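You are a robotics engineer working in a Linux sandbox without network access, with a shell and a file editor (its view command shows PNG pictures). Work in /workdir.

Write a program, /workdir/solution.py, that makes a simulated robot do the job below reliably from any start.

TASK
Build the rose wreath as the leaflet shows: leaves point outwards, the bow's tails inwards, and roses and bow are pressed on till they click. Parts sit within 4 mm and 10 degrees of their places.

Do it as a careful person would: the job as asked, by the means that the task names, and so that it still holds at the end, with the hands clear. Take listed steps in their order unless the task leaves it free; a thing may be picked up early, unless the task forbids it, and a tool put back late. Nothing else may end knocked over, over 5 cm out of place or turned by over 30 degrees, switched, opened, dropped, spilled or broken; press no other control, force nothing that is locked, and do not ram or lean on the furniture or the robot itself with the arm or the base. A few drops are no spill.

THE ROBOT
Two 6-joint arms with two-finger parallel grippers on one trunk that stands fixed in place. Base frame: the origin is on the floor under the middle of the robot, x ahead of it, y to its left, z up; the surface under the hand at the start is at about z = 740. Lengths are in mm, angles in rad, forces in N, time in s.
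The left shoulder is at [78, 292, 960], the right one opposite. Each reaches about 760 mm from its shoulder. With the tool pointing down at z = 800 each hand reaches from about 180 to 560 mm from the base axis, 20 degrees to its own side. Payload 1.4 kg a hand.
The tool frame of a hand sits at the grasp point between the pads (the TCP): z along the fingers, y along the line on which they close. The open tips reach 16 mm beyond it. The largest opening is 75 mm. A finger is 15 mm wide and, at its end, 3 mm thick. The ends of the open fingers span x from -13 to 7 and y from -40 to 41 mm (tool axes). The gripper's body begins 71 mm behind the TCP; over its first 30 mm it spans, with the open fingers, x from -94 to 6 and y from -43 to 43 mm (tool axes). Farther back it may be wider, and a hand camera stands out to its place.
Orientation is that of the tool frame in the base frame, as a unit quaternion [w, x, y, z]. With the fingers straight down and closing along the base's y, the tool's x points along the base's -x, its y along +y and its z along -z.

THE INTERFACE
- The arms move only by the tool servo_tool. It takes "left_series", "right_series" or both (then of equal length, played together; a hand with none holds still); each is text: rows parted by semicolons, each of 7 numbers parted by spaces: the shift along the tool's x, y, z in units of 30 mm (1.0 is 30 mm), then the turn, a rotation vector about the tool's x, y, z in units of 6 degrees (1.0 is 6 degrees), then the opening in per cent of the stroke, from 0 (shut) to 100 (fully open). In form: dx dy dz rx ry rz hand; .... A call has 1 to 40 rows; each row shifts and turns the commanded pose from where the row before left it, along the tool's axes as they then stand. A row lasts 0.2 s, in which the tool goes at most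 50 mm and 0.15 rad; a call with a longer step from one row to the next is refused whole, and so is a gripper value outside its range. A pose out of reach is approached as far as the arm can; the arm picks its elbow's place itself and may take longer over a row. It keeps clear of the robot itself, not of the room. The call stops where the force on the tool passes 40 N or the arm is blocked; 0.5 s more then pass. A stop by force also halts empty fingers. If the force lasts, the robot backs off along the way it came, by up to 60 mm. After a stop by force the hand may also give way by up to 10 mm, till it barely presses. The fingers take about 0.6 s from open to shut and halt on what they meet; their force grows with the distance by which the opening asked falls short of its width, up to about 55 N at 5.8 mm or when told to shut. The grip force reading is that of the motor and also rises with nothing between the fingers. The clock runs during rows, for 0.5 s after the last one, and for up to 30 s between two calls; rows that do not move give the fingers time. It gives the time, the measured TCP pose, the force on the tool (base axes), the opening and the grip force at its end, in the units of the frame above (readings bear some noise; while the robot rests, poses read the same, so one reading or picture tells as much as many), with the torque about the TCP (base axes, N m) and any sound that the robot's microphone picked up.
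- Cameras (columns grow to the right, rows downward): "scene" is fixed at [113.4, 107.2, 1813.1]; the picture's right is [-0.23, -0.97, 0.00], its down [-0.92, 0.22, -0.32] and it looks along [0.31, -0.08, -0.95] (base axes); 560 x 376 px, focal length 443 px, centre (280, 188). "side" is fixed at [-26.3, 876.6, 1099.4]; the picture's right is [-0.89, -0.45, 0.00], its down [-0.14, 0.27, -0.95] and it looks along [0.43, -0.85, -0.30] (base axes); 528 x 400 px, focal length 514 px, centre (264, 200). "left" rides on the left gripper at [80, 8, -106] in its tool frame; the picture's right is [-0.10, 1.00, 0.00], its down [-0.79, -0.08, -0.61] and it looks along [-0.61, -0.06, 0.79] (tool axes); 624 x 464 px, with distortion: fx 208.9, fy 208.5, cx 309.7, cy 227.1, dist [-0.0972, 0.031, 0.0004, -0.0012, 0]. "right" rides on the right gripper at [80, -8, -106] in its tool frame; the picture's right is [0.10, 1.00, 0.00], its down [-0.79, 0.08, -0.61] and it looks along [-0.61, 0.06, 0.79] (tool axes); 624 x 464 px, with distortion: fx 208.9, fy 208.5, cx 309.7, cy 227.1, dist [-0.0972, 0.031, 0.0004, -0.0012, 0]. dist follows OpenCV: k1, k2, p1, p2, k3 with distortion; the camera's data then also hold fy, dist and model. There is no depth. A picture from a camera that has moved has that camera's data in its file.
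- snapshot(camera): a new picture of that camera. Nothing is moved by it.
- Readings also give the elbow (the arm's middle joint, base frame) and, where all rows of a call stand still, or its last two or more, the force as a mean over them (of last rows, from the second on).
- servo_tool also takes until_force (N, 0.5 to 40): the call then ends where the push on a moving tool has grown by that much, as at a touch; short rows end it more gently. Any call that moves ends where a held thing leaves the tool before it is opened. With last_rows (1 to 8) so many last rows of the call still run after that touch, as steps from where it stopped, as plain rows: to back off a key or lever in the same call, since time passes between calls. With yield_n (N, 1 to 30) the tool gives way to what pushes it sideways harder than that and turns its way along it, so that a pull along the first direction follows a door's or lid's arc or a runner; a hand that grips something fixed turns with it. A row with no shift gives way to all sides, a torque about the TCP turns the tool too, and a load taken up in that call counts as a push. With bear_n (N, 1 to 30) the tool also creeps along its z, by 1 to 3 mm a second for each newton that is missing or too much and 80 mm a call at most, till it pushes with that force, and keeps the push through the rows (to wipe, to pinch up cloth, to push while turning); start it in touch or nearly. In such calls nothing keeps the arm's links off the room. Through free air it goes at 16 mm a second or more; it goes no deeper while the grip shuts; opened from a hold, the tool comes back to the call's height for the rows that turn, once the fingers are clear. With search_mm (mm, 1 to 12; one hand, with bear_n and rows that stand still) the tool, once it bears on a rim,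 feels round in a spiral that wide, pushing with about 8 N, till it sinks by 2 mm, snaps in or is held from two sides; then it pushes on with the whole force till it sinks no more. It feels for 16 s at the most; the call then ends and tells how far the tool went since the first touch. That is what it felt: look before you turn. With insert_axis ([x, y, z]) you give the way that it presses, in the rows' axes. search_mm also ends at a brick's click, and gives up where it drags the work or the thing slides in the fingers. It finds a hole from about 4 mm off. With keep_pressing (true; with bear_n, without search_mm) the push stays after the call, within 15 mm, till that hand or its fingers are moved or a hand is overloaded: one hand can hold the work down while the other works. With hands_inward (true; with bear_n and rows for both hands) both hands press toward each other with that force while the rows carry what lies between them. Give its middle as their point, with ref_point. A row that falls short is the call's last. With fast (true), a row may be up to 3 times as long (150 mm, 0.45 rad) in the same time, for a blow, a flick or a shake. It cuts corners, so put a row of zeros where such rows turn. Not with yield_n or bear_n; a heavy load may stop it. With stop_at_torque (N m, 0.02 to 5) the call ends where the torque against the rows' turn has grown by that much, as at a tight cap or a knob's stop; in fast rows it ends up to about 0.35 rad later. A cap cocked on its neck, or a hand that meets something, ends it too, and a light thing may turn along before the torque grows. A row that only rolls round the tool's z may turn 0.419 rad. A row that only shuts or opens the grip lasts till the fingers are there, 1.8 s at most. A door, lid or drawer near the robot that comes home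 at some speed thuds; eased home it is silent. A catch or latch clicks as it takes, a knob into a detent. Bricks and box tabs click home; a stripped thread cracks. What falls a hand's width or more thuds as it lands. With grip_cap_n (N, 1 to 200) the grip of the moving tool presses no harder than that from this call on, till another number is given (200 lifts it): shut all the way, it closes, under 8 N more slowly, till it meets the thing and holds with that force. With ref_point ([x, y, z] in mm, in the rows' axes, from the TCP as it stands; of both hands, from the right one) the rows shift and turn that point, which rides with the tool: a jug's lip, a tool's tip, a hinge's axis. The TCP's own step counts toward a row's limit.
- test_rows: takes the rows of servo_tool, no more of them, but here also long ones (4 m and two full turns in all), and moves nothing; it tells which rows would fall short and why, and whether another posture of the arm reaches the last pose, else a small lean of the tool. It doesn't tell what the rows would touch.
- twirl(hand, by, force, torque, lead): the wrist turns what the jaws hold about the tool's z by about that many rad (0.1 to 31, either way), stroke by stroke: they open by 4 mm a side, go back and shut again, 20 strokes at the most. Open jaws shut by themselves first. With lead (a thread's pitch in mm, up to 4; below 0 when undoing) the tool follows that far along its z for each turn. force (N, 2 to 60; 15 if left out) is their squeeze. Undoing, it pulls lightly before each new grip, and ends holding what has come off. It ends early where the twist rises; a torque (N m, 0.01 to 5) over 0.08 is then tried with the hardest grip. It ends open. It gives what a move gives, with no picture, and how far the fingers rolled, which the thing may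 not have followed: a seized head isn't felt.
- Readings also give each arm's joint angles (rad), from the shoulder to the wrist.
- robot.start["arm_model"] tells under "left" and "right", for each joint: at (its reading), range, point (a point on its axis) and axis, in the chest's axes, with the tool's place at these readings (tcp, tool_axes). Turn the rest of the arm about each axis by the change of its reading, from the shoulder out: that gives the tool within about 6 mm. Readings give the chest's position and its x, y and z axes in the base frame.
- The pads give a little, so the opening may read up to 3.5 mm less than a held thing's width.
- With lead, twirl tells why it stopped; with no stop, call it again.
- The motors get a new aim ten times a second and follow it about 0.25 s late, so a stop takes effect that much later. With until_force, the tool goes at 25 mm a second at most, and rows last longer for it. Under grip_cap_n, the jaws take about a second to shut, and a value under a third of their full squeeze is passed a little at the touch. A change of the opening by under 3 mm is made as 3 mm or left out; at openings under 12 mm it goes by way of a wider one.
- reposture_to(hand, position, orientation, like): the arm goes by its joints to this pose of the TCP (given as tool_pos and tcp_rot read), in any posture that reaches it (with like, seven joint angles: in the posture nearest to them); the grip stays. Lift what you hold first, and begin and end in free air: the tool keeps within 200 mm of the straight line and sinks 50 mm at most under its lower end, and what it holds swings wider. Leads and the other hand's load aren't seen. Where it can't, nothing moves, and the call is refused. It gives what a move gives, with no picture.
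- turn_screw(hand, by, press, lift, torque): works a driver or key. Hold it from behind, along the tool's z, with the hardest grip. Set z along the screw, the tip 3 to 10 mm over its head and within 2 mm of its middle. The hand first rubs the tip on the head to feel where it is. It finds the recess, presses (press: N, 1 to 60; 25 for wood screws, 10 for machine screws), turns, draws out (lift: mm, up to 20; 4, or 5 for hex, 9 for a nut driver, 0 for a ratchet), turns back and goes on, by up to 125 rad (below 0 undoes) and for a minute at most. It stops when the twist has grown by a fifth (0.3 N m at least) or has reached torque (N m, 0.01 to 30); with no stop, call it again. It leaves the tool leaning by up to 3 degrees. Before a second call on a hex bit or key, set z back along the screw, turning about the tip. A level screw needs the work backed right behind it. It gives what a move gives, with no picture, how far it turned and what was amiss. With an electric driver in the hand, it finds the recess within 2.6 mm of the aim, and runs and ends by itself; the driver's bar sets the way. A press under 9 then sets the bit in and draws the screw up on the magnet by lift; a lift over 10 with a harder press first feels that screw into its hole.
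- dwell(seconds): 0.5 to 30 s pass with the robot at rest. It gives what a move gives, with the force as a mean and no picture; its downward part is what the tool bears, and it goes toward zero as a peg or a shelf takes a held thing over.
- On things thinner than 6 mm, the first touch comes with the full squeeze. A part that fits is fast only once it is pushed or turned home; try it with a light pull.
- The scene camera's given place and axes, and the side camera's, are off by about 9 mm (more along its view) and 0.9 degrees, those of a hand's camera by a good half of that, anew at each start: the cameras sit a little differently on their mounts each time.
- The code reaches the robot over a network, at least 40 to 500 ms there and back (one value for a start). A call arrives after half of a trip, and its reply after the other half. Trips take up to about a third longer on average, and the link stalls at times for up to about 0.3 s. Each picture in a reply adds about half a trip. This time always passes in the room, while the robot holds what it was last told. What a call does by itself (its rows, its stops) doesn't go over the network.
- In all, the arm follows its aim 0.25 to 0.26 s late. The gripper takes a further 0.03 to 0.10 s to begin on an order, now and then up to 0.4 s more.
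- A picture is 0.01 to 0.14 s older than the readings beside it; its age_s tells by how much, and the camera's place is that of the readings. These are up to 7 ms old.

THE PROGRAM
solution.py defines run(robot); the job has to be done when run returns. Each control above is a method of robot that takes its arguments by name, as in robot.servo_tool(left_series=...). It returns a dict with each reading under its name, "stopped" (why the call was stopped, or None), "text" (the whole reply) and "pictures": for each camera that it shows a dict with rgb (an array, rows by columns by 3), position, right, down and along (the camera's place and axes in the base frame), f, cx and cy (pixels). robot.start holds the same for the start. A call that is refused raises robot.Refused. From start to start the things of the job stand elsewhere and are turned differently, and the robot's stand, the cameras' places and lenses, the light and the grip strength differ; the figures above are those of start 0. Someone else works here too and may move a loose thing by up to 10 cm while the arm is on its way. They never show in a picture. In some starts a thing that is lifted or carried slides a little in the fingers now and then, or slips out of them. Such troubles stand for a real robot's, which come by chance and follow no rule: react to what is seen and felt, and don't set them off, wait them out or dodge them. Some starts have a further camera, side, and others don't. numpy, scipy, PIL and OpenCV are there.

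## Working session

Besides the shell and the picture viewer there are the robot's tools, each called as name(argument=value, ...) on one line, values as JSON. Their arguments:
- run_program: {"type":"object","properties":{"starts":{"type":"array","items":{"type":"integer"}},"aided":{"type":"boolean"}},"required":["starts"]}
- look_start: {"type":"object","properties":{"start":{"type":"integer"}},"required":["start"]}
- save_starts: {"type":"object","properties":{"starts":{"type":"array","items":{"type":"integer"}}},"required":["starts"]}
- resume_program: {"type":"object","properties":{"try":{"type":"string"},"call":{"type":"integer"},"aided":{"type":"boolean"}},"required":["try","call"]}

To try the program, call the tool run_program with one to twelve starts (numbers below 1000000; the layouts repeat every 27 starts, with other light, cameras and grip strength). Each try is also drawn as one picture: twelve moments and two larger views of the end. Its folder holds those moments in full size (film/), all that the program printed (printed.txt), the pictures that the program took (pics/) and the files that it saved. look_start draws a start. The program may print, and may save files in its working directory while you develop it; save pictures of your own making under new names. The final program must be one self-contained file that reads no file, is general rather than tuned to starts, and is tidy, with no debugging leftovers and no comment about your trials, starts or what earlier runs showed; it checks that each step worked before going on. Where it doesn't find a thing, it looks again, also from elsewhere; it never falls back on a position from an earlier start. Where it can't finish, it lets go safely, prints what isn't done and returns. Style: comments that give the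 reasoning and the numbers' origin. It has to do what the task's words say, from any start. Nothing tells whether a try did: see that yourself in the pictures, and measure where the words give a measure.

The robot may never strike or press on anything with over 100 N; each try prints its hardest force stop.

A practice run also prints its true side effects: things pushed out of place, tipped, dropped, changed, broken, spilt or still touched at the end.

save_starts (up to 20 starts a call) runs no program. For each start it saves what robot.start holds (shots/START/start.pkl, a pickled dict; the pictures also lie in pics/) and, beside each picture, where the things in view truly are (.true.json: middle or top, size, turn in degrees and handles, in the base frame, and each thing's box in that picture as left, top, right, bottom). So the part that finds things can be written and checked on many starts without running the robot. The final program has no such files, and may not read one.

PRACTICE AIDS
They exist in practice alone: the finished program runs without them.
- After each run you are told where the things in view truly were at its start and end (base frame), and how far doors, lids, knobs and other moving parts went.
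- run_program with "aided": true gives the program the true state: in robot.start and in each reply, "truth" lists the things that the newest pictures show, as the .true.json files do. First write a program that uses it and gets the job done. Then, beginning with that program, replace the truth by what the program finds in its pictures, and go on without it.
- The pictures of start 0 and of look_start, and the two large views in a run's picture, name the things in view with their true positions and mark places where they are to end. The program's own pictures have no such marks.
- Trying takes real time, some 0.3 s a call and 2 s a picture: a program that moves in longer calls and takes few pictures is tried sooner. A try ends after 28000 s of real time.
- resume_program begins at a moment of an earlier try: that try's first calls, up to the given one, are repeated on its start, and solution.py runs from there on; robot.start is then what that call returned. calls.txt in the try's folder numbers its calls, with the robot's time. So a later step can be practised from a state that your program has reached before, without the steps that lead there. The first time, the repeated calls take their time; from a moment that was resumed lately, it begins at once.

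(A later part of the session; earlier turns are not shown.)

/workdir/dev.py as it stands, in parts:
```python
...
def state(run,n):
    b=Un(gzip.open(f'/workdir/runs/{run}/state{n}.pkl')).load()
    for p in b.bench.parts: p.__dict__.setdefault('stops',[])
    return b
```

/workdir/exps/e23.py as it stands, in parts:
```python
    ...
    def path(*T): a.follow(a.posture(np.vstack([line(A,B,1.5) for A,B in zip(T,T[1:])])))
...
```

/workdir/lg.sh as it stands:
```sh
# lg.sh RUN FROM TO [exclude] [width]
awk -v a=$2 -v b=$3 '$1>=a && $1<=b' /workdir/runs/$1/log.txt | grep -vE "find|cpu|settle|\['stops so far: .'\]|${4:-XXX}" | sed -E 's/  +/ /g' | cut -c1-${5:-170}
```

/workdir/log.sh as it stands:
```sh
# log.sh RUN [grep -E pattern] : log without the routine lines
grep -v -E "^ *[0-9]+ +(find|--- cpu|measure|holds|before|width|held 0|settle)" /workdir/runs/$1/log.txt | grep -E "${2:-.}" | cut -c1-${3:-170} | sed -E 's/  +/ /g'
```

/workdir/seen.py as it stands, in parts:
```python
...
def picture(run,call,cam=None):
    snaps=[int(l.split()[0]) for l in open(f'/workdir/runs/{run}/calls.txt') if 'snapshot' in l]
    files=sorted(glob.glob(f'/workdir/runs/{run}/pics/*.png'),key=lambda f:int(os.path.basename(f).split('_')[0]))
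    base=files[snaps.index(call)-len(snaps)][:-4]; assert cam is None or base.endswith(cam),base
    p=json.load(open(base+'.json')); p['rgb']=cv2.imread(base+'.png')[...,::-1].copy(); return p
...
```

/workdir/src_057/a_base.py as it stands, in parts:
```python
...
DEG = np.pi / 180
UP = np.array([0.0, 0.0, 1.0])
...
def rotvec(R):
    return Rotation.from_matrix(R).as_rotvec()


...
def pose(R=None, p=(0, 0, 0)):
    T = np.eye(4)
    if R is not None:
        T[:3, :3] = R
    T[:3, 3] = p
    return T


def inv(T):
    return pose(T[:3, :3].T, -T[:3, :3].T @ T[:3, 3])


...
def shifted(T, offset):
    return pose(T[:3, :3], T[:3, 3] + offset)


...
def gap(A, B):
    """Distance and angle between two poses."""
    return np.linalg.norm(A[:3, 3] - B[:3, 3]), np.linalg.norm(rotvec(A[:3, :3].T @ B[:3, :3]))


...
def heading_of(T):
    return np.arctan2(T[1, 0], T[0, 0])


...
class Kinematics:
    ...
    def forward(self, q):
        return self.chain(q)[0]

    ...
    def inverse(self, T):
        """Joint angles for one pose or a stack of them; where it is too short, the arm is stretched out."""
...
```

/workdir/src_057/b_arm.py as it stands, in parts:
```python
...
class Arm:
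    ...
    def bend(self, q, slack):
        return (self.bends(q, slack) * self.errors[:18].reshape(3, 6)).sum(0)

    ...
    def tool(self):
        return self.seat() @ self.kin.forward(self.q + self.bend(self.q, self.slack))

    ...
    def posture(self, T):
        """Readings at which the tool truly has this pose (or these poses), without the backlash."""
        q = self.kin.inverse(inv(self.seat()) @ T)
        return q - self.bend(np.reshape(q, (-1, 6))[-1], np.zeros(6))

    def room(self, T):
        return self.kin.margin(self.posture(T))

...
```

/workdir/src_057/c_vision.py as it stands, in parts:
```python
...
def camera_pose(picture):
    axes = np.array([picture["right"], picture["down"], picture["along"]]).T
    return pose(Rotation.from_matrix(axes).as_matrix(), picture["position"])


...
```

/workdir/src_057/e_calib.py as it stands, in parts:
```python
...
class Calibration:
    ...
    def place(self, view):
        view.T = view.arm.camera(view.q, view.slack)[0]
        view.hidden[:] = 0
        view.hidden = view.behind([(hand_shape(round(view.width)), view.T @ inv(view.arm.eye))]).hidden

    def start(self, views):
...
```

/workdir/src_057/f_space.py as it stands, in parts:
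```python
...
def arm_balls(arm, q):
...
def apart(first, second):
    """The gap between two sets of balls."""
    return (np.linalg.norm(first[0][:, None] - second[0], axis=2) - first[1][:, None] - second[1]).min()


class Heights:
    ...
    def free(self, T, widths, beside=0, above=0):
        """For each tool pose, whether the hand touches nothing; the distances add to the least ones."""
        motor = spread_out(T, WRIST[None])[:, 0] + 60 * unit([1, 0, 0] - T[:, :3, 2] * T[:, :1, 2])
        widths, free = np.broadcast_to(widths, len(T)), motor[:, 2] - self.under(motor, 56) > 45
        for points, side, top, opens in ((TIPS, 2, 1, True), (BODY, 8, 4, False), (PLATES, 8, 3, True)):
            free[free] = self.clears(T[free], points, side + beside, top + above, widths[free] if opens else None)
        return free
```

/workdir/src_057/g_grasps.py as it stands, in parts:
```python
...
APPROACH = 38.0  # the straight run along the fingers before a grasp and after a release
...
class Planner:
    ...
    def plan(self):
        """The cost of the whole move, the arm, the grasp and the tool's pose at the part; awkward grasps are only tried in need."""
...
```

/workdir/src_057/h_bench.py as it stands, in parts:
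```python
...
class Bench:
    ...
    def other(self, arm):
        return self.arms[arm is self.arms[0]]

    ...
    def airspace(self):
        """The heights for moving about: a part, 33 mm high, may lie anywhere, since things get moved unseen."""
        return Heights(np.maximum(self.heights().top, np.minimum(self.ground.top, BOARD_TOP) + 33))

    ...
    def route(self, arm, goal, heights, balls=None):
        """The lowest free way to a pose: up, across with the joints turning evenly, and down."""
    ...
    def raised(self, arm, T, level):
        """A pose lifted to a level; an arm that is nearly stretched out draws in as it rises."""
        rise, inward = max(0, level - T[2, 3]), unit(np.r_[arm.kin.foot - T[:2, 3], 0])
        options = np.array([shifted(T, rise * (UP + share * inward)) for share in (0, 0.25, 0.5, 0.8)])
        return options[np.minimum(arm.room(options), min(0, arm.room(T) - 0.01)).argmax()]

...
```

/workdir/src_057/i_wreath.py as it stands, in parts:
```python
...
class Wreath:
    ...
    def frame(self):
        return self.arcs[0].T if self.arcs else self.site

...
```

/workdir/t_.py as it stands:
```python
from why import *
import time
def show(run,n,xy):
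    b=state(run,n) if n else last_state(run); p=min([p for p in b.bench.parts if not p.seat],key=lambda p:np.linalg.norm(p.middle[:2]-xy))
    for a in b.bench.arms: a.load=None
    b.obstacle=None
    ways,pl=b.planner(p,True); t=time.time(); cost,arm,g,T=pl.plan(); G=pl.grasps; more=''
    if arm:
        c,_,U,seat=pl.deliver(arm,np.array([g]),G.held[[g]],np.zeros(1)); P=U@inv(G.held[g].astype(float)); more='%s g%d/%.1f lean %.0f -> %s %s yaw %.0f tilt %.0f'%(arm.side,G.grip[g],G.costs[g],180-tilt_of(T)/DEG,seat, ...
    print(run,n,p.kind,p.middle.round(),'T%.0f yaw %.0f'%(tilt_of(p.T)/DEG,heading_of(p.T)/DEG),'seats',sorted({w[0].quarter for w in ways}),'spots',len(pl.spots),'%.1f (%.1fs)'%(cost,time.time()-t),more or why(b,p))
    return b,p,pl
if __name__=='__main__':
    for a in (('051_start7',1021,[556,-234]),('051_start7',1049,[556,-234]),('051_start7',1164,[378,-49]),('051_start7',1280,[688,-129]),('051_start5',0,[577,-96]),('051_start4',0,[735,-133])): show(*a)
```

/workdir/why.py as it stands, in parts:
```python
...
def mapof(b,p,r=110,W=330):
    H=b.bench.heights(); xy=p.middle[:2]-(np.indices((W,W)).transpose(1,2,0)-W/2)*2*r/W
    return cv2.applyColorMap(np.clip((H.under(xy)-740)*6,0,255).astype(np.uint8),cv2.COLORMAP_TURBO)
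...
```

View /workdir/tmp/seen.png

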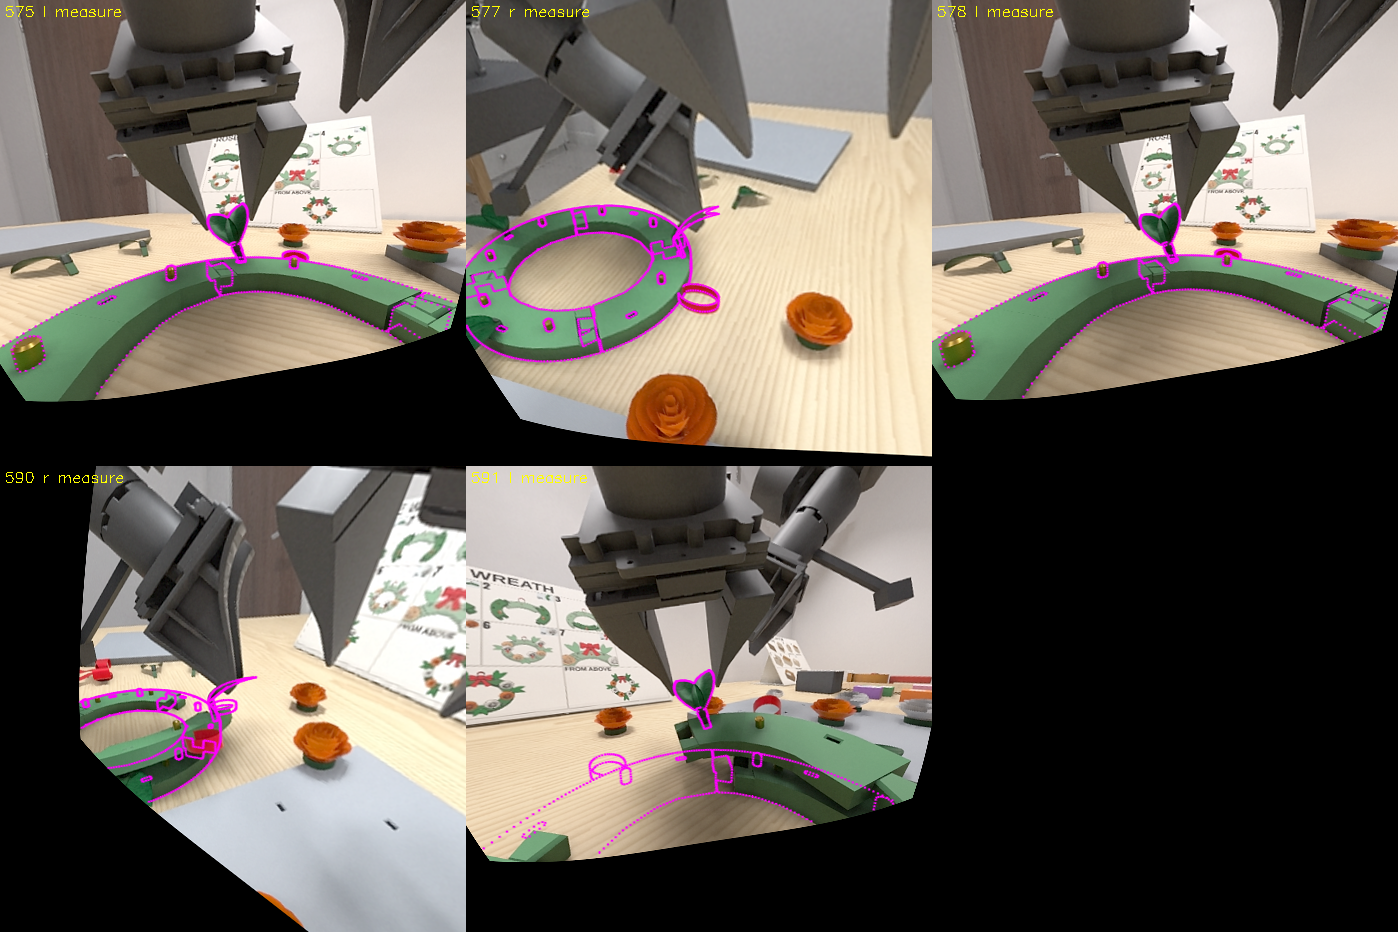

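```bash
cd /workdir && export OMP_NUM_THREADS=1; cat > tmp/t7.py <<'E'
from t_ import *
for run,n,m,k,xyz,side in (('056_start5',818,817,1,(2.3,1.7,-1.9),None),('057_start43',541,539,1,(1.9,1.8,-4),1),('057_start44',580,578,0,(4.3,1.8,-4.3),-1)):
    b=state(run,n); a=b.bench.arms[k]; W=b.wreath; now=a.tool@a.hold
    seat=min([s for s in W.seats if s.kind=='leaf'],key=lambda s:gap(W.place(s),now)[0]); P=W.place(seat)
    T0=camera_pose(picture(run,m))@inv(a.mount); q0=a.kin.inverse(T0); tool0=a.seat()@a.kin.forward(q0+a.bend(q0,a.slack))
    L0=inv(P)@tool0@a.hold; L1=inv(P)@now
    print(run,'leaf before',L0[:3,3].round(1),(rotvec(L0[:3,:3])/DEG).round(1),'after',L1[:3,3].round(1),(rotvec(L1[:3,:3])/DEG).round(1),'cmd-read',np.round(gap(a.command,a.read),3),'lead',((a.kin.inverse(a.command)-a.q)*1000).round(),'tq',a.reply[a.side+'_ft_torque'])
    print('   q goal - q',(a.posture(shifted(P,5*UP)@inv(a.hold))-a.q).round(2))
E
python3 -c "import sys; sys.path.insert(0,'.'); exec(open('tmp/t7.py').read())"; grep -h "leaf \[-0.2, -0.2" -B0 runs/05[67]_start*/log.txt | awk '{print $(NF)}' | tr -d ']' | sort -n | awk '{a[NR]=$1} END{print NR, a[1],a[int(NR*.1)],a[int(NR*.5)],a[int(NR*.9)],a[NR]}'
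```

```text
056_start5 leaf before [-0.6  5.1 10.1] [-19.9 -20.2  -3.5] after [ 1.7 -0.5  6.7] [-5.3 -5.5 -0.5] cmd-read [0. 0.] lead [0. 0. 0. 0. 0. 0.] tq [-0.04, -0.09, -0.04]
   q goal - q [-0.    0.27 -0.55  0.41 -0.01 -0.01]
057_start43 leaf before [-1.8 -3.7  7.1] [ 20.  -20.2   3.5] after [-1.7 -2.6  3.3] [ 9.9 -8.  -1. ] cmd-read [4.35 0.11] lead [  -7.  106. -205.  207.  -14.  -21.] tq [-0.03, 0.25, 0.08]
   q goal - q [-0.02  0.24 -0.46  0.44 -0.04 -0.03]
057_start44 leaf before [-0.4  4.   5.5] [-19.8 -19.7  -4.2] after [1.  2.1 3.6] [-12.7 -11.7  -0.7] cmd-read [7.57 0.15] lead [  -8.   83. -191.  258.   -9.   -1.] tq [0.02, 0.23, 0.02]
   q goal - q [-0.01  0.19 -0.41  0.53 -0.03  0.01]
225 -10.7 -9.8  -- --
```

```bash
cd /workdir && export OMP_NUM_THREADS=1; cat > tmp/t7.py <<'E'
from t_ import *
for run,n,m,k in (('056_start5',818,817,1),('057_start43',541,539,1),('057_start44',580,578,0),('056_start6',403,401,1)):
    b=state(run,n); a=b.bench.arms[k]; o=b.bench.other(a); W=b.wreath
    A,B=arm_balls(a,a.q),arm_balls(o,o.q); D=np.linalg.norm(A[0][:,None]-B[0],axis=2)-A[1][:,None]-B[1]
    print(run,'apart %.0f'%apart(A,B),np.unravel_index(D.argmin(),D.shape))
    if a.load:
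        now=a.tool@a.hold; seat=min([s for s in W.seats if s.kind=='leaf'],key=lambda s:gap(W.place(s),now)[0]); P=W.place(seat)
        q0=a.kin.inverse(camera_pose(picture(run,m))@inv(a.mount)); q1=a.posture(P@inv(a.hold))
        print('   along the turn',[round(apart(arm_balls(a,q),B)) for q in np.linspace(q0,q1,5)])
E
python3 -c "import sys; sys.path.insert(0,'.'); exec(open('tmp/t7.py').read())"; for r in 28 36 42; do n=$(grep -m1 "fell short" runs/057_start$r/log.txt | awk '{print $1}'); echo "== $r"; ./lg.sh 057_start$r $((n-12)) $((n+1)) "off anchor|cpu|measure" 200; done
```

```text
056_start5 apart -23 (np.int64(18), np.int64(2))
   along the turn [49, 15, -20, -41, -50]
057_start43 apart 9 (np.int64(18), np.int64(2))
   along the turn [49, 26, -1, -20, -29]
057_start44 apart 8 (np.int64(18), np.int64(2))
   along the turn [54, 22, -5, -30, -52]
056_start6 apart -21 (np.int64(18), np.int64(2))
== 28
 556 over 0.5 2.9
 557 sink 1.5 lead 28 [-2.1 -2.3 1.6]
 558 sink 4.2 lead 36 [-1.7 -0.8 2.2]
 559 sink 4.3 lead 40 [-1.7 -1.6 2.4]
 559 leaf over [1.5 2.1] [ 1.2 2.3 -2. ]
 562 leaf [-0.45, -0.45, -1.8] [ 1.8 1.6 -3.7]
 565 leaf [-0.2, -0.2, -2] [ 0.5 0.3 -9.9]
 567 !! ['right hand out of reach, approached as far as the arm can: row 1 (row 1: the arm would meet the other arm; short by 34.0 mm and 0.052 rad)']
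 567 SETBACK the right arm fell short
 567 FETCH leaf [584.1 172.4 743.2] tilt 34
== 36
 393 over 0.2 2.8
 394 sink 1.0 lead 28 [-1. -1. 1.9]
 395 sink 4.8 lead 37 [-1.1 -1.2 2.2]
 396 sink 4.9 lead 39 [-0.3 -1.3 2.1]
 396 leaf over [1.5 2.1] [ 0.8 1.6 -2.7]
 399 leaf [-0.2, -0.2, -2] [ 0.7 -0.1 -9.8]
 401 !! ['right hand out of reach, approached as far as the arm can: row 1 (row 1: the arm would meet the other arm; short by 31.0 mm and 0.07 rad)']
 401 SETBACK the right arm fell short
 401 FETCH leaf [ 626.7 -176.5 741.2] tilt 33
== 42
 369 over 0.3 3.3
 370 sink 0.8 lead 30 [-0.4 0.2 1.8]
 371 sink 5.0 lead 38 [-0.8 -1.5 2.3]
 372 sink 5.3 lead 41 [-0.8 -0.7 2.4]
 372 leaf over [1.5 2.1] [ 1.9 0.9 -2.6]
 375 leaf [-0.45, -0.45, -1.8] [ 1.9 0.8 -4.5]
 378 leaf [-0.2, -0.2, -2] [ 1. -0.3 -10.7]
 380 !! ['right hand out of reach, approached as far as the arm can: row 1 (row 1: the arm would meet the other arm; short by 38.0 mm and 0.07 rad)']
 380 SETBACK the right arm fell short
 380 FETCH leaf [ 213. -137.7 740.8] tilt 35
```

```bash
cd /workdir && ./log.sh 057_start51 "FETCH|SETBACK|plan|push|BRING|!!" 170 | sed -n 1,200p | awk '$1>380' | head -50; echo; ./log.sh 057_start42 "FETCH|SETBACK|plan|push|BRING|!!|width" 170 | awk '$1>375' | head -70
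```

```text
 385 plan 0.5 left grip 0 cost 0.1 lean 11 room 0.23 at [431.7 303.6 742.3]
 395 BRING 0.4 seat (3, -1) [435.7 176.6 777.6] lean 22 room 0.70
 426 FETCH leaf [ 533.6 -147.9 758.4] tilt 4
 431 plan 1.5 right grip 0 cost 0.2 lean 27 room 0.49 at [ 532.7 -148.5 758.5]
 442 BRING 1.4 seat (0, -1) [247.7 185.2 781.9] lean 28 room 0.15
 473 FETCH leaf [589.9 237.8 743. ] tilt 34
 481 plan 0.6 left grip 0 cost 0.2 lean 26 room 0.22 at [589.2 240.2 742.2]
 493 BRING 0.2 seat (0, -1) [338.6 234.3 782. ] lean 6 room 0.82
 502 SETBACK the wreath is not seen
 502 BRING 0.2 seat (0, -1) [347.1 233.9 781.4] lean 7 room 0.82
 510 SETBACK the wreath is not seen
 510 BRING 4.4 seat None [544.4 131.1 761.2] lean 28 room 0.42
 518 FETCH leaf [ 477.8 -105.8 758.3] tilt 3
 524 plan 4.4 right grip 0 cost 0.1 lean 27 room 0.59 at [ 477.2 -104.3 759. ]
 538 BRING 4.2 seat None [461.5 -39. 773.8] lean 5 room 0.26
 546 FETCH leaf [468.5 -47. 756.8] tilt 34
 550 plan 0.6 left grip 0 cost 0.2 lean 18 room 0.27 at [467.9 -46.3 755.3]
 553 SETBACK no free way for the left arm
 553 FETCH leaf [467.9 -46.3 755.3] tilt 33
 558 plan 0.6 left grip 0 cost 0.2 lean 18 room 0.28 at [468.1 -46. 755. ]
 561 SETBACK no free way for the left arm
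 561 FETCH leaf [468.1 -46. 755. ] tilt 33
 566 plan 0.6 left grip 0 cost 0.2 lean 18 room 0.25 at [468.8 -47.4 756. ]
 569 SETBACK no free way for the left arm
 569 FETCH leaf [468.8 -47.4 756. ] tilt 33
 574 plan 0.6 left grip 0 cost 0.2 lean 19 room 0.27 at [468. -47.3 755.4]
 577 SETBACK no free way for the left arm
 577 FETCH leaf [553.5 119.4 743.4] tilt 34
 585 plan 2.1 left grip 0 cost 0.2 lean 19 room 0.28 at [554.3 121.8 741.6]
 603 BRING 0.2 seat (0, -1) [356.5 232.6 781.6] lean 13 room 0.79
 740 FETCH leaf [468. -47.3 755.4] tilt 34
 745 plan 0.6 left grip 0 cost 0.2 lean 19 room 0.28 at [468.2 -46.4 756.6]
 748 SETBACK no free way for the left arm
 748 FETCH leaf [468.2 -46.4 756.6] tilt 33
 753 plan 0.6 left grip 0 cost 0.2 lean 18 room 0.27 at [469.3 -46.6 754.5]
 756 SETBACK no free way for the left arm
 756 FETCH leaf [469.3 -46.6 754.5] tilt 33
 761 plan 0.6 left grip 0 cost 0.2 lean 18 room 0.26 at [468.1 -46.8 755.4]
 764 SETBACK no free way for the left arm
 764 FETCH leaf [468.1 -46.8 755.4] tilt 33
 769 plan 0.6 left grip 0 cost 0.2 lean 19 room 0.28 at [467.1 -46.3 755.4]
 772 SETBACK no free way for the left arm
 772 FETCH leaf [467.1 -46.3 755.4] tilt 34
 777 plan 0.6 left grip 0 cost 0.2 lean 18 room 0.28 at [467.6 -45.9 755.2]
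 780 SETBACK no free way for the left arm
 780 FETCH leaf [467.6 -45.9 755.2] tilt 33
 785 plan 0.6 left grip 0 cost 0.2 lean 19 room 0.28 at [467.9 -47.9 756.3]
 788 SETBACK no free way for the left arm
 788 FETCH leaf [467.9 -47.9 756.3] tilt 34
 793 plan 0.6 left grip 0 cost 0.2 lean 18 room 0.27 at [469.1 -46.6 754.8]

 380 !! ['right hand out of reach, approached as far as the arm can: row 1 (row 1: the arm would meet the other arm; short by 38.0 mm and 0.07 rad)']
 380 SETBACK the right arm fell short
 380 FETCH leaf [ 213. -137.7 740.8] tilt 35
 386 push 3.4 instead of 10.0 right [ 180.2 -146.2 743.7] [ 27.4 -12.2 0. ] [-0.4 0.1 -0.9]
 404 FETCH leaf [ 220.4 -141.6 741.1] tilt 35
 411 plan 10.1 left grip 0 cost 1.4 lean 40 room 0.09 at [ 226.6 -143.8 741.2]
 413 SETBACK no free way for the left arm
 413 FETCH leaf [ 226.6 -143.8 741.2] tilt 35
 418 plan 8.2 left grip 0 cost 2.2 lean 41 room 0.34 at [ 226.7 -144.2 741.3]
 422 SETBACK the leaf may have been moved
 422 FETCH leaf [ 431.7 -157. 758.4] tilt 5
 428 plan 1.0 right grip 0 cost 0.0 lean 28 room 0.76 at [ 431.8 -156.3 757.3]
 446 BRING 0.7 seat (1, -1) [344.9 193.3 774.9] lean 30 room 0.20
 471 FETCH leaf [566. -29.8 740.4] tilt 34
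 478 plan 6.6 right grip 0 cost 0.2 lean 47 room 0.45 at [564.4 -28.4 741.5]
 482 SETBACK the leaf may have been moved
 482 FETCH leaf [564.4 -28.4 741.5] tilt 36
 489 plan 6.6 right grip 0 cost 0.2 lean 48 room 0.46 at [565.1 -29.5 741.3]
 499 BRING 5.7 seat None [287. 309. 771.3] lean 49 room 0.20
 508 FETCH leaf [288.7 309.2 758.4] tilt 34
 514 plan 0.6 left grip 0 cost 0.1 lean 2 room 0.67 at [287.7 309.4 755.3]
 522 BRING 0.6 seat (3, 1) [348.1 -23.2 777.6] lean 31 room 0.67
 544 FETCH leaf [428.9 285.1 755.7] tilt 34
 549 plan 0.4 left grip 0 cost 0.1 lean 18 room 0.48 at [426.9 286.9 757. ]
 558 BRING 0.3 seat (0, -1) [442.2 136. 777.4] lean 15 room 0.58
 580 FETCH leaf [ 226.7 -144.2 741.3] tilt 34
 585 push 4.3 instead of inf right [ 197.8 -152.3 744.2] [ 20.4 -14.4 0. ] [-0.3 0.3 -0.9]
 602 FETCH leaf [ 229.3 -145.4 740.7] tilt 34
 609 plan 7.5 left grip 0 cost 1.4 lean 40 room 0.37 at [ 230. -150.6 741.7]
 613 SETBACK the leaf may have been moved
 613 FETCH leaf [ 230. -150.6 741.7] tilt 35
 619 plan 6.6 left grip 0 cost 0.6 lean 41 room 0.40 at [ 230. -151. 741.8]
 627 !! ["left hand out of reach, approached as far as the arm can: row 1 (row 1: the arm would meet the robot's body; short by 5.0 mm and 0.017 rad)"]
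 639 SETBACK the leaf was not gripped well
 639 FETCH leaf [ 230. -151. 741.8] tilt 34
 646 plan 7.8 left grip 0 cost 0.2 lean 41 room 0.31 at [ 226.8 -147. 740.9]
 650 SETBACK the leaf may have been moved
 650 FETCH leaf [ 226.8 -147. 740.9] tilt 34
 656 plan 7.8 left grip 0 cost 0.2 lean 41 room 0.30 at [ 226.2 -147.4 741.4]
 662 !! ["left hand out of reach, approached as far as the arm can: row 4 (row 4: the arm would meet the robot's body; short by 5.0 mm and 0.0 rad)"]
 663 !! ["left hand out of reach, approached as far as the arm can: row 1 (row 1: the arm would meet the robot's body; short by 5.0 mm and 0.0 rad)"]
 675 BRING 4.8 seat None [ 454.7 -144.7 777.4] lean 42 room 0.22
 677 !! ['stopped in row 5 (left hand): the held thing left the tool; the commanded pose is now the measured one']
 677 SETBACK stopped in row 5 (left hand): the held thing left the tool; the commanded pose is now the measured one
 705 SETBACK the leaf is not where it was
 730 FETCH leaf [295.2 -99.2 776.7] tilt 105
 747 SETBACK the leaf is not where it was
 776 SETBACK no leaf is found
 804 SETBACK no leaf is found
 830 SETBACK no leaf is found
 855 SETBACK no leaf is found
 877 SETBACK no leaf is found
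```

```bash
cd /workdir && export OMP_NUM_THREADS=1; ./lg.sh 057_start51 473 512 "off anchor|cpu" 210; ./log.sh 057_start51 "FETCH|SETBACK|BRING" 120 | awk '$1<390' | tail -22; python3 seen.py 057_start51 420 472,473,481,501,502,550 3; cat > tmp/t7.py <<'E'
from t_ import *
b=state('057_start51',553); L,R=b.bench.arms
print('site',b.wreath.frame[:3,3],heading_of(b.wreath.frame)/DEG,'L',L.tool[:3,3],'R',R.tool[:3,3])
b,p,pl=show('057_start51',553,[468,-46]); L,R=b.bench.arms
c,arm,g,T=pl.plan(); goal=T@pose(None,[0,0,-APPROACH]); H=b.bench.airspace()
print(goal[:3,3],b.bench.route(L,goal,H) is not None,b.bench.route(L,goal,H,arm_balls(R,R.q)) is not None, 'apart',apart(arm_balls(L,L.posture(goal)),arm_balls(R,R.q)))
cv2.imwrite('tmp/a.png',np.hstack([mapof(b,p,300,600)]))
E
python3 -c "import sys; sys.path.insert(0,'.'); exec(open('tmp/t7.py').read())"
```

```text
 473 measure [-0.3 0.7 1.2 -1.7 -2. 0.5] [142. 152.] [223. 201.] ring 0.83 [-0. 1.2 0.5] [-0.1 0.9 0.2] [-0.1 1.2 0.4] [-0.2 1. 0.2]
 473 holds leaf 0 [-0. 0.5 0.8] [0.5 2.7 0.5]
 473 FETCH leaf [589.9 237.8 743. ] tilt 34
 481 plan 0.6 left grip 0 cost 0.2 lean 26 room 0.22 at [589.2 240.2 742.2]
 486 before [ 1.2 -1.2 0.3] [172.] [192.] 0.74
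 491 width 36.1 37.2 [-0.7 0.6 -0. ] [ 0.8 -0. 0.2]
 493 held 0 [-0.5 -1. -0.4 -1.1 0.8 -0.7] [168.] [180.]
 493 BRING 0.2 seat (0, -1) [338.6 234.3 782. ] lean 6 room 0.82
 497 witness own [-0.2 0.2 1. ]
 498 measure [-0.2 -0.2 0.4 -0.4 0.3 -0.1] [156.] [179.] ring 0.39 [-1.6 -0.2 -0.5] [-1.1 0.6 -0.7] [-0.9 -0.5 -0.5] [-0.3 0.4 -0.7]
 498 measure [-0.2 -0.2 0.4 -0.4 0.3 -0.1] [156.] [179.] ring 0.36 [ 1.6 -0.8 -0.2] [ 2.2 -0. -0.4] [ 2.5 -0.8 -0.2] [ 3.2 0. -0.4]
 498 measure [-0.2 -0.2 0.4 -0.4 0.3 -0.1] [156.] [179.] ring 0.41 [ 1.6 -0.7 -0.2] [ 2.3 0. -0.4] [ 2.4 -0.8 -0.2] [ 3.2 -0. -0.3]
 498 measure [-0.2 -0.2 0.4 -0.4 0.3 -0.1] [156.] [179.] ring 0.33 [ 1.4 -0.6 -0.2] [ 2. 0.2 -0.4] [ 2.3 -0.5 -0.2] [ 3. 0.4 -0.4]
 498 measure [-0.2 -0.2 0.4 -0.4 0.3 -0.1] [156.] [179.] ring 0.36 [ 1.7 -0.7 -0.2] [ 2.5 -0.1 -0.4] [ 2.5 -0.9 -0.1] [ 3.4 -0.2 -0.3]
 498 measure [-0.2 -0.2 0.4 -0.4 0.3 -0.1] [156.] [179.] ring 0.30 [ 1.4 -0.3 -0.2] [ 1.7 0.5 -0.4] [ 2.3 -0.5 -0.2] [ 2.7 0.6 -0.4]
 502 measure [-0.1 0. 0. -0. 0.2 -0.1] [158.] [182.] ring 0.33 [ 0.4 -0.2 -0.1] [ 1. -0.3 -0.1] [ 0.7 0.3 -0.2] [ 1.2 0.2 -0.2]
 502 measure [-0.1 0. 0. -0. 0.2 -0.1] [158.] [182.] ring 0.39 [ 0.2 0.7 -0.3] [-0.1 0.8 -0.3] [ 0.1 0.3 -0.3] [-0.2 0.5 -0.3]
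 502 measure [-0.1 0. 0. -0. 0.2 -0.1] [158.] [182.] ring 0.34 [-0.2 0.3 -0.3] [ 0.3 0.2 -0.3] [-0. 0.7 -0.3] [ 0.5 0.6 -0.3]
 502 measure [-0.1 0. 0. -0. 0.2 -0.1] [158.] [182.] ring 0.36 [-0.5 0.5 -0.3] [-0.1 0.6 -0.3] [-0.3 0.9 -0.3] [ 0.1 0.9 -0.3]
 502 measure [-0.1 0. 0. -0. 0.2 -0.1] [158.] [182.] ring 0.36 [ 0.4 0.1 -0.2] [ 0.6 0.1 -0.2] [ 0.4 0.3 -0.2] [ 0.7 0.3 -0.2]
 502 measure [-0.1 0. 0. -0. 0.2 -0.1] [158.] [182.] ring 0.32 [-0.5 0.7 -0.3] [-0.2 0.8 -0.3] [-0.3 0.8 -0.3] [-0.1 0.9 -0.3]
 502 SETBACK the wreath is not seen
 502 BRING 0.2 seat (0, -1) [347.1 233.9 781.4] lean 7 room 0.82
 506 witness own [-0.2 0.1 1. ]
 507 measure [-0.1 0.1 0.2 0.2 0.2 0. ] [156.] [178.] ring 0.38 [ 0.4 -0.5 -0.2] [ 0.6 -0.4 -0.2] [ 0.5 -0.4 -0.2] [ 0.7 -0.3 -0.2]
 507 measure [-0.1 0.1 0.2 0.2 0.2 0. ] [156.] [178.] ring 0.39 [-0. -0.5 -0.2] [ 0.3 -0.5 -0.2] [ 0.1 -0.2 -0.3] [ 0.5 -0.2 -0.2]
 507 measure [-0.1 0.1 0.2 0.2 0.2 0. ] [156.] [178.] ring 0.39 [ 0.2 -0.5 -0.2] [ 0.4 -0.5 -0.2] [ 0.3 -0.3 -0.2] [ 0.5 -0.3 -0.2]
 507 measure [-0.1 0.1 0.2 0.2 0.2 0. ] [156.] [178.] ring 0.39 [-0.3 -0.4 -0.2] [ 0.2 -0.4 -0.2] [-0.1 -0. -0.3] [ 0.4 0. -0.2]
 507 measure [-0.1 0.1 0.2 0.2 0.2 0. ] [156.] [178.] ring 0.44 [ 0.4 -0.7 -0.2] [ 0.8 -0.8 -0.2] [ 0.5 -0.4 -0.2] [ 0.9 -0.5 -0.2]
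 507 measure [-0.1 0.1 0.2 0.2 0.2 0. ] [156.] [178.] ring 0.36 [-0.3 -0.1 -0.3] [-0.1 -0. -0.2] [-0.2 -0.1 -0.3] [ 0. 0.1 -0.3]
 510 measure [-0.1 -0. 0. -0.1 0.1 -0. ] [157.] [181.] ring 0.28 [ 0.5 1.1 -0.1] [ 0.7 1. -0.1] [ 0.7 1.3 -0.1] [ 0.8 1.2 -0.1]
 510 measure [-0.1 -0. 0. -0.1 0.1 -0. ] [157.] [181.] ring 0.35 [-2.2 0.2 -0.3] [-1.9 0.1 -0.2] [-2.1 0.4 -0.3] [-1.9 0.3 -0.3]
 510 measure [-0.1 -0. 0. -0.1 0.1 -0. ] [157.] [181.] ring 0.30 [-2.2 0.2 -0.3] [-1.9 0.1 -0.2] [-2. 0.5 -0.3] [-1.7 0.4 -0.2]
 510 measure [-0.1 -0. 0. -0.1 0.1 -0. ] [157.] [181.] ring 0.33 [-2.1 0.4 -0.3] [-2.1 0.4 -0.3] [-2. 0.3 -0.3] [-2.1 0.3 -0.3]
 510 measure [-0.1 -0. 0. -0.1 0.1 -0. ] [157.] [181.] ring 0.26 [-1.6 0. -0.2] [-1.5 -0. -0.2] [-1.5 -0. -0.2] [-1.4 0. -0.2]
 510 measure [-0.1 -0. 0. -0.1 0.1 -0. ] [157.] [181.] ring 0.29 [-2. 0.5 -0.3] [-2.1 0.5 -0.3] [-1.9 0.3 -0.3] [-2. 0.4 -0.3]
 510 SETBACK the wreath is not seen
 510 BRING 4.4 seat None [544.4 131.1 761.2] lean 28 room 0.42
 39 FETCH orange [447.2 80.2 755. ] tilt 3
 50 BRING 3.8 seat None [551.1 310.9 767. ] lean 1 room 0.26
 58 FETCH plain [360.6 228.7 750.4] tilt 0
 70 BRING 4.9 seat None [427.1 -38.3 776.5] lean 15 room 0.29
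 77 FETCH leaf [302.9 138.2 741.4] tilt 34
 89 BRING 4.3 seat None [582.4 229.4 761.4] lean 12 room 0.23
 97 FETCH looped [554.6 116.8 750.2] tilt 0
 113 BRING 0.8 seat (0, 0) [293.9 183.7 756.4] lean 1 room 0.41
 129 FETCH plain [481.1 474.7 765.7] tilt 1
 145 BRING 0.0 seat (1, 0) [278.6 86.4 759.3] lean 1 room 0.73
 162 FETCH plain [413.1 465.7 765.6] tilt 0
 176 BRING 0.0 seat (3, 0) [413. 162.3 761.4] lean 1 room 0.56
 228 FETCH plain [433.2 -50.7 768.7] tilt 0
 240 BRING 1.1 seat (2, 0) [379.5 54.2 761.5] lean 7 room 0.14
 306 FETCH leaf [ 359.1 -318.1 742.5] tilt 33
 321 BRING 0.3 seat (2, 1) [391.7 28.4 780.9] lean 7 room 0.25
 349 FETCH leaf [ 406. -242.2 750. ] tilt 62
 364 BRING 6.5 seat None [426.2 300.4 763.3] lean 58 room 0.22
 374 FETCH leaf [441.3 303.7 749.1] tilt 37
 377 SETBACK no free way for the left arm
 377 FETCH leaf [441.3 303.7 749.1] tilt 37
site [338.26 125.73 739.99] 108.45117898173257 L [196.78 607.99 976.87] R [ 578.94 -148.06  899.7 ]
057_start51 553 leaf [468. -46. 755.] T33 yaw 120 seats [0, 1] spots 15 0.6 (0.4s) left g0/0.2 lean 18 -> 3 [255.  97. 754.] yaw -162 tilt 0
[455.67 -24.71 811.49] True False apart -20.96809861282952
```

View /workdir/tmp/seen.png

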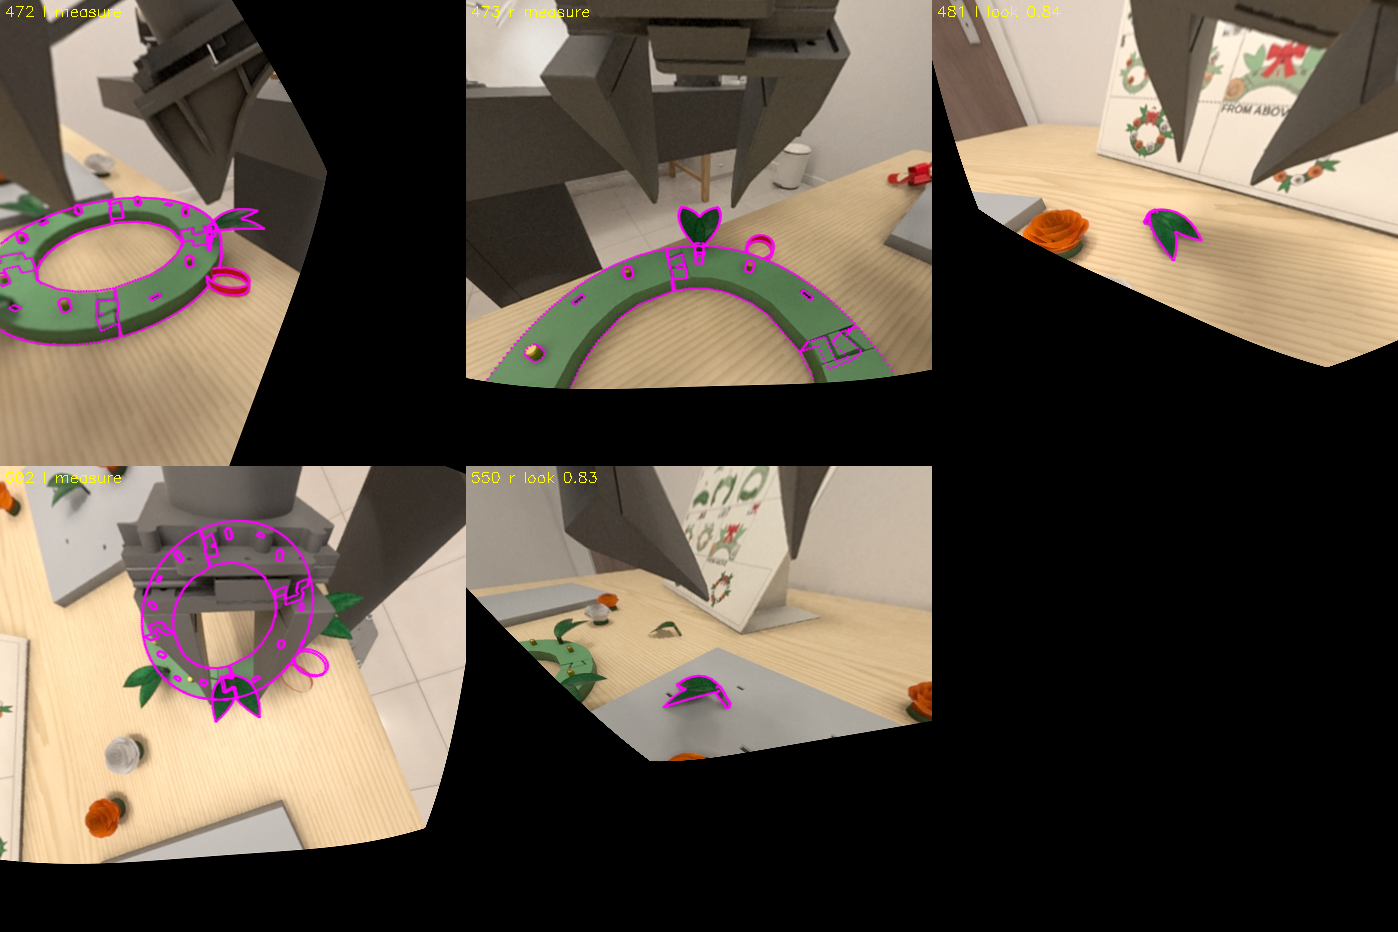

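```bash
cd /workdir && export OMP_NUM_THREADS=1; cat > tmp/t7.py <<'E'
from t_ import *
def dbg(b,arm,goal):
    H=b.bench.airspace(); o=b.bench.other(arm); balls=arm_balls(o,o.q); start=arm.tool; width=max(arm.width,arm.opening*.75); seat=arm.seat()
    print(arm.side,'at',start[:3,3].round(),'room %.2f'%arm.room(start),'goal',goal[:3,3].round(),'room %.2f'%arm.room(goal),'free start',H.free(start[None],width,12,7),'goal',H.free(goal[None],width,12,7),H.free(goal[None],width,-4,7),'route',b.bench.route(arm,goal,H) is not None,b.bench.route(arm,goal,H,balls) is not None,'apart %.0f'%apart(arm_balls(arm,arm.q),balls))
    low,high=sorted((start[2,3],goal[2,3]))
    for level in (low,high,high+40,high+90,high+190):
        first,last=(b.bench.raised(arm,T,level) for T in (start,goal)); ends=arm.kin.inverse(inv(seat)@np.array([first,last]))
        sw=np.array([seat@arm.kin.forward(q) for q in np.linspace(*ends,21)])
        print('  %.0f'%level,'room %.2f'%arm.room(sw).min(),''.join('.X'[int(not f)] for f in H.free(sw,width,12,7)))
    return H
if __name__=='__main__':
  for n in (553,502,377):
    b=state('057_start51',n); L,R=b.bench.arms; H=dbg(b,R,R.parking)
  im=cv2.applyColorMap(np.clip((H.top[::-1,::-1]-740)*1.0,0,255).astype(np.uint8),cv2.COLORMAP_TURBO); cv2.imwrite('tmp/a.png',im)
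E
python3 -c "import sys; sys.path.insert(0,'.'); exec(open('tmp/t7.py').read())"; cp tmp/t7.py tmp/dbg.py
```

```text
right at [ 579. -148.  900.] room 0.61 goal [ 200. -520.  930.] room 0.37 free start [ True] goal [ True] [ True] route False False apart 500
  900 room 0.37 .........XXXXXXXXX...
  930 room 0.37 .........XXXXXXXXX...
  970 room 0.22 .........XXXXXXXX....
  1020 room -0.08 ..........XXXXX......
  1120 room -1.80 .....................
right at [222. -56. 997.] room 0.07 goal [ 200. -520.  930.] room 0.37 free start [ True] goal [ True] [ True] route False False apart 65
  930 room 0.07 ................XX...
  997 room 0.07 .....................
  1037 room -0.55 .....................
  1087 room -1.42 .....................
  1187 room -3.68 .....................
right at [503. 189. 840.] room 0.24 goal [ 200. -520.  930.] room 0.37 free start [ True] goal [ True] [ True] route False False apart 302
  840 room 0.24 ...........XXXXXXXX..
  930 room 0.23 ...........XXXXXXXX..
  970 room 0.21 ...........XXXXXXX...
  1020 room -0.08 ...........X.XXX.....
  1120 room -1.80 .....................
```

View /workdir/tmp/a.png

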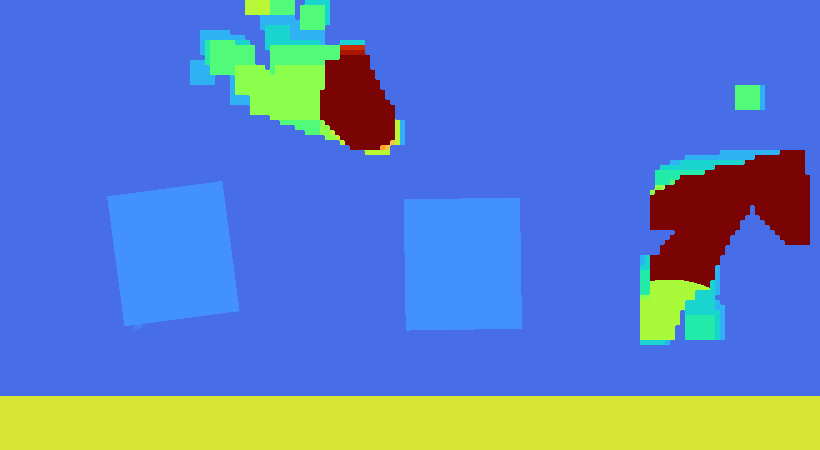

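```bash
cd /workdir && export OMP_NUM_THREADS=1; ls runs/057_start51/pics | head -24 | tr '\n' ' '; python3 - <<'E'
import cv2,glob,numpy as np
fs=sorted(glob.glob('/workdir/runs/057_start51/pics/*.png'))
sc=[f for f in fs if 'scene' in f][:2]; r=[f for f in fs if 'right' in f][:10]
ims=[cv2.resize(cv2.imread(f),(468,348)) for f in sc[-1:]]+[cv2.resize(cv2.rotate(cv2.imread(f),cv2.ROTATE_180),(468,348)) for f in r[-8:]]
cv2.imwrite('/workdir/tmp/a.png',np.vstack([np.hstack(ims[i:i+3]) for i in (0,3,6)]))
E
sed -n '/^def map_table/,$p' src/fa_find.py | head -70
```

```text
000_left.json 000_left.png 000_right.json 000_right.png 000_scene.json 000_scene.png 000_side.json 000_side.png 004_scene.json 004_scene.png 006_left.json 006_left.png 009_left.json 009_left.png 011_left.json 011_left.png 014_left.json 014_left.png 016_left.json 016_left.png 019_left.json 019_left.png 021_left.json 021_left.png def map_table(views, boards):
    """The heights of the boards and of all tall things: whatever no picture sees the bare top through."""
    ground = Heights().including([(BOARD, lying(place)) for place in boards])
    step, levels = 5, np.arange(0, 330, 15)
    spots = ground.CORNER + ground.CELL * np.moveaxis(np.indices(ground.SIZE // step), 0, 2) * step
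    points = np.array([np.dstack([spots, np.full(spots.shape[:2], TABLE + level)]) for level in levels], np.float32)
    empty, table = np.zeros(points.shape[:3], np.uint8), table_top(views, boards, spots)
    for view in views:
        bare = np.uint8(255) * (view.paint("wood") > 128)
        for place in boards:
            BOARD.draw(view, lying(place), bare, value=255)
        pixels, seen = view.sees(points)
        empty += seen & (sample(cv2.erode(bare, np.ones((3, 3))), pixels) > 128)
    tall = np.cumprod(empty == 0, 0).sum(0).astype(np.float32) * levels[1] * table
    tall[spots[..., 0] < boards[:, 0].min() - BOARD_HALF[0] - 40] = 0
    # The parts' own blobs are lower and narrower than this; they are found and mapped one by one.
    tall = cv2.morphologyEx(tall * (tall > 50), cv2.MORPH_OPEN, np.ones((3, 3)))
    # Wood-coloured print lets a picture see through a thing, so dents are filled.
    tall = cv2.dilate(np.where(tall > 0, cv2.morphologyEx(tall, cv2.MORPH_CLOSE, np.ones((1, 25))), 0), np.ones((3, 3)))
    # The parts lie within 130 mm of the boards, and may be moved by 100 more; what lies farther off is not touched.
    reach = np.ptp(boards[:, :2], axis=0) / 2 + BOARD_HALF + 230
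    table &= (np.abs(spots - boards[:, :2].mean(0)) < reach).all(2)
    spread = [cv2.resize(image, tuple(ground.SIZE[::-1]), interpolation=cv2.INTER_NEAREST) for image in (tall, table)]
    return Heights(np.maximum(ground.top, TABLE + spread[0]).astype(np.float32), spread[1] > 0)


def find_parts(views, ground, known, missing, closer, add):
    """Look in the pictures for the missing parts, beside the known things; the big ones come first.

    known and missing give the present lists, closer takes near pictures of a point, and add notes a find."""
    colours, doubts = Colours([view.behind(known()) for view in views], ground), []

    def identify(kinds, point, pictures, least):
        things = [(shape, T) for shape, T in known() if np.linalg.norm(apply(T, shape.middle) - point) < 190]
        if len(pictures) < 2:
            return FOUND / 2
        pictures = [view.behind(things) for view in pictures]
        quality, kind, T = search(kinds, point, 35 if kinds is ARCS else 16, pictures, ground.including(things))
        say("  find", kind, point[:2], "heat %.2f quality %.2f" % (heat, quality), "close" * (least == FOUND), getattr(search, "last", 0))  #DEV
        mark(pictures * (least == FOUND), "find %.2f" % quality, (kind, T))  #DEV
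        if quality > least and kind in missing():
            add(kind, T)
        return quality

    for kinds, paint, size in ((ARCS, "green", 20), (["bow"], "red", 12), (["orange"], "orange", 11), (["white"], "white", 11), (["leaf"], "green", 10)):
        left = copy.deepcopy(colours)
        for _ in range(sum(kind in kinds for kind in missing()) + 5):
            for shape, T in known():
                left.erase(apply(T, shape.sparse), 8)
            heat, spot = left.peak(paint, size)
            if heat < (0.12 if kinds is not ARCS else 0.3) or not set(kinds) & set(missing()):
                break
            point = np.r_[spot, ground.under(spot) + 13]
            left.erase(point[None], 2 * size)
            doubts.append((identify(kinds, point, best_views(views, point, 5), SURE) + 0.3 * heat, kinds, point))
    for promise, kinds, point in sorted(doubts, key=lambda doubt: -doubt[0] - (doubt[1] is ARCS)):
        explained = any(np.linalg.norm(apply(T, shape.sparse)[:, :2] - point[:2], axis=1).min() < 8 for shape, T in known())
        if promise > 0.32 and not explained and set(kinds) & set(missing()):
            with contextlib.suppress(Trouble):
                identify(kinds, point, closer(point, 3), FOUND)
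```

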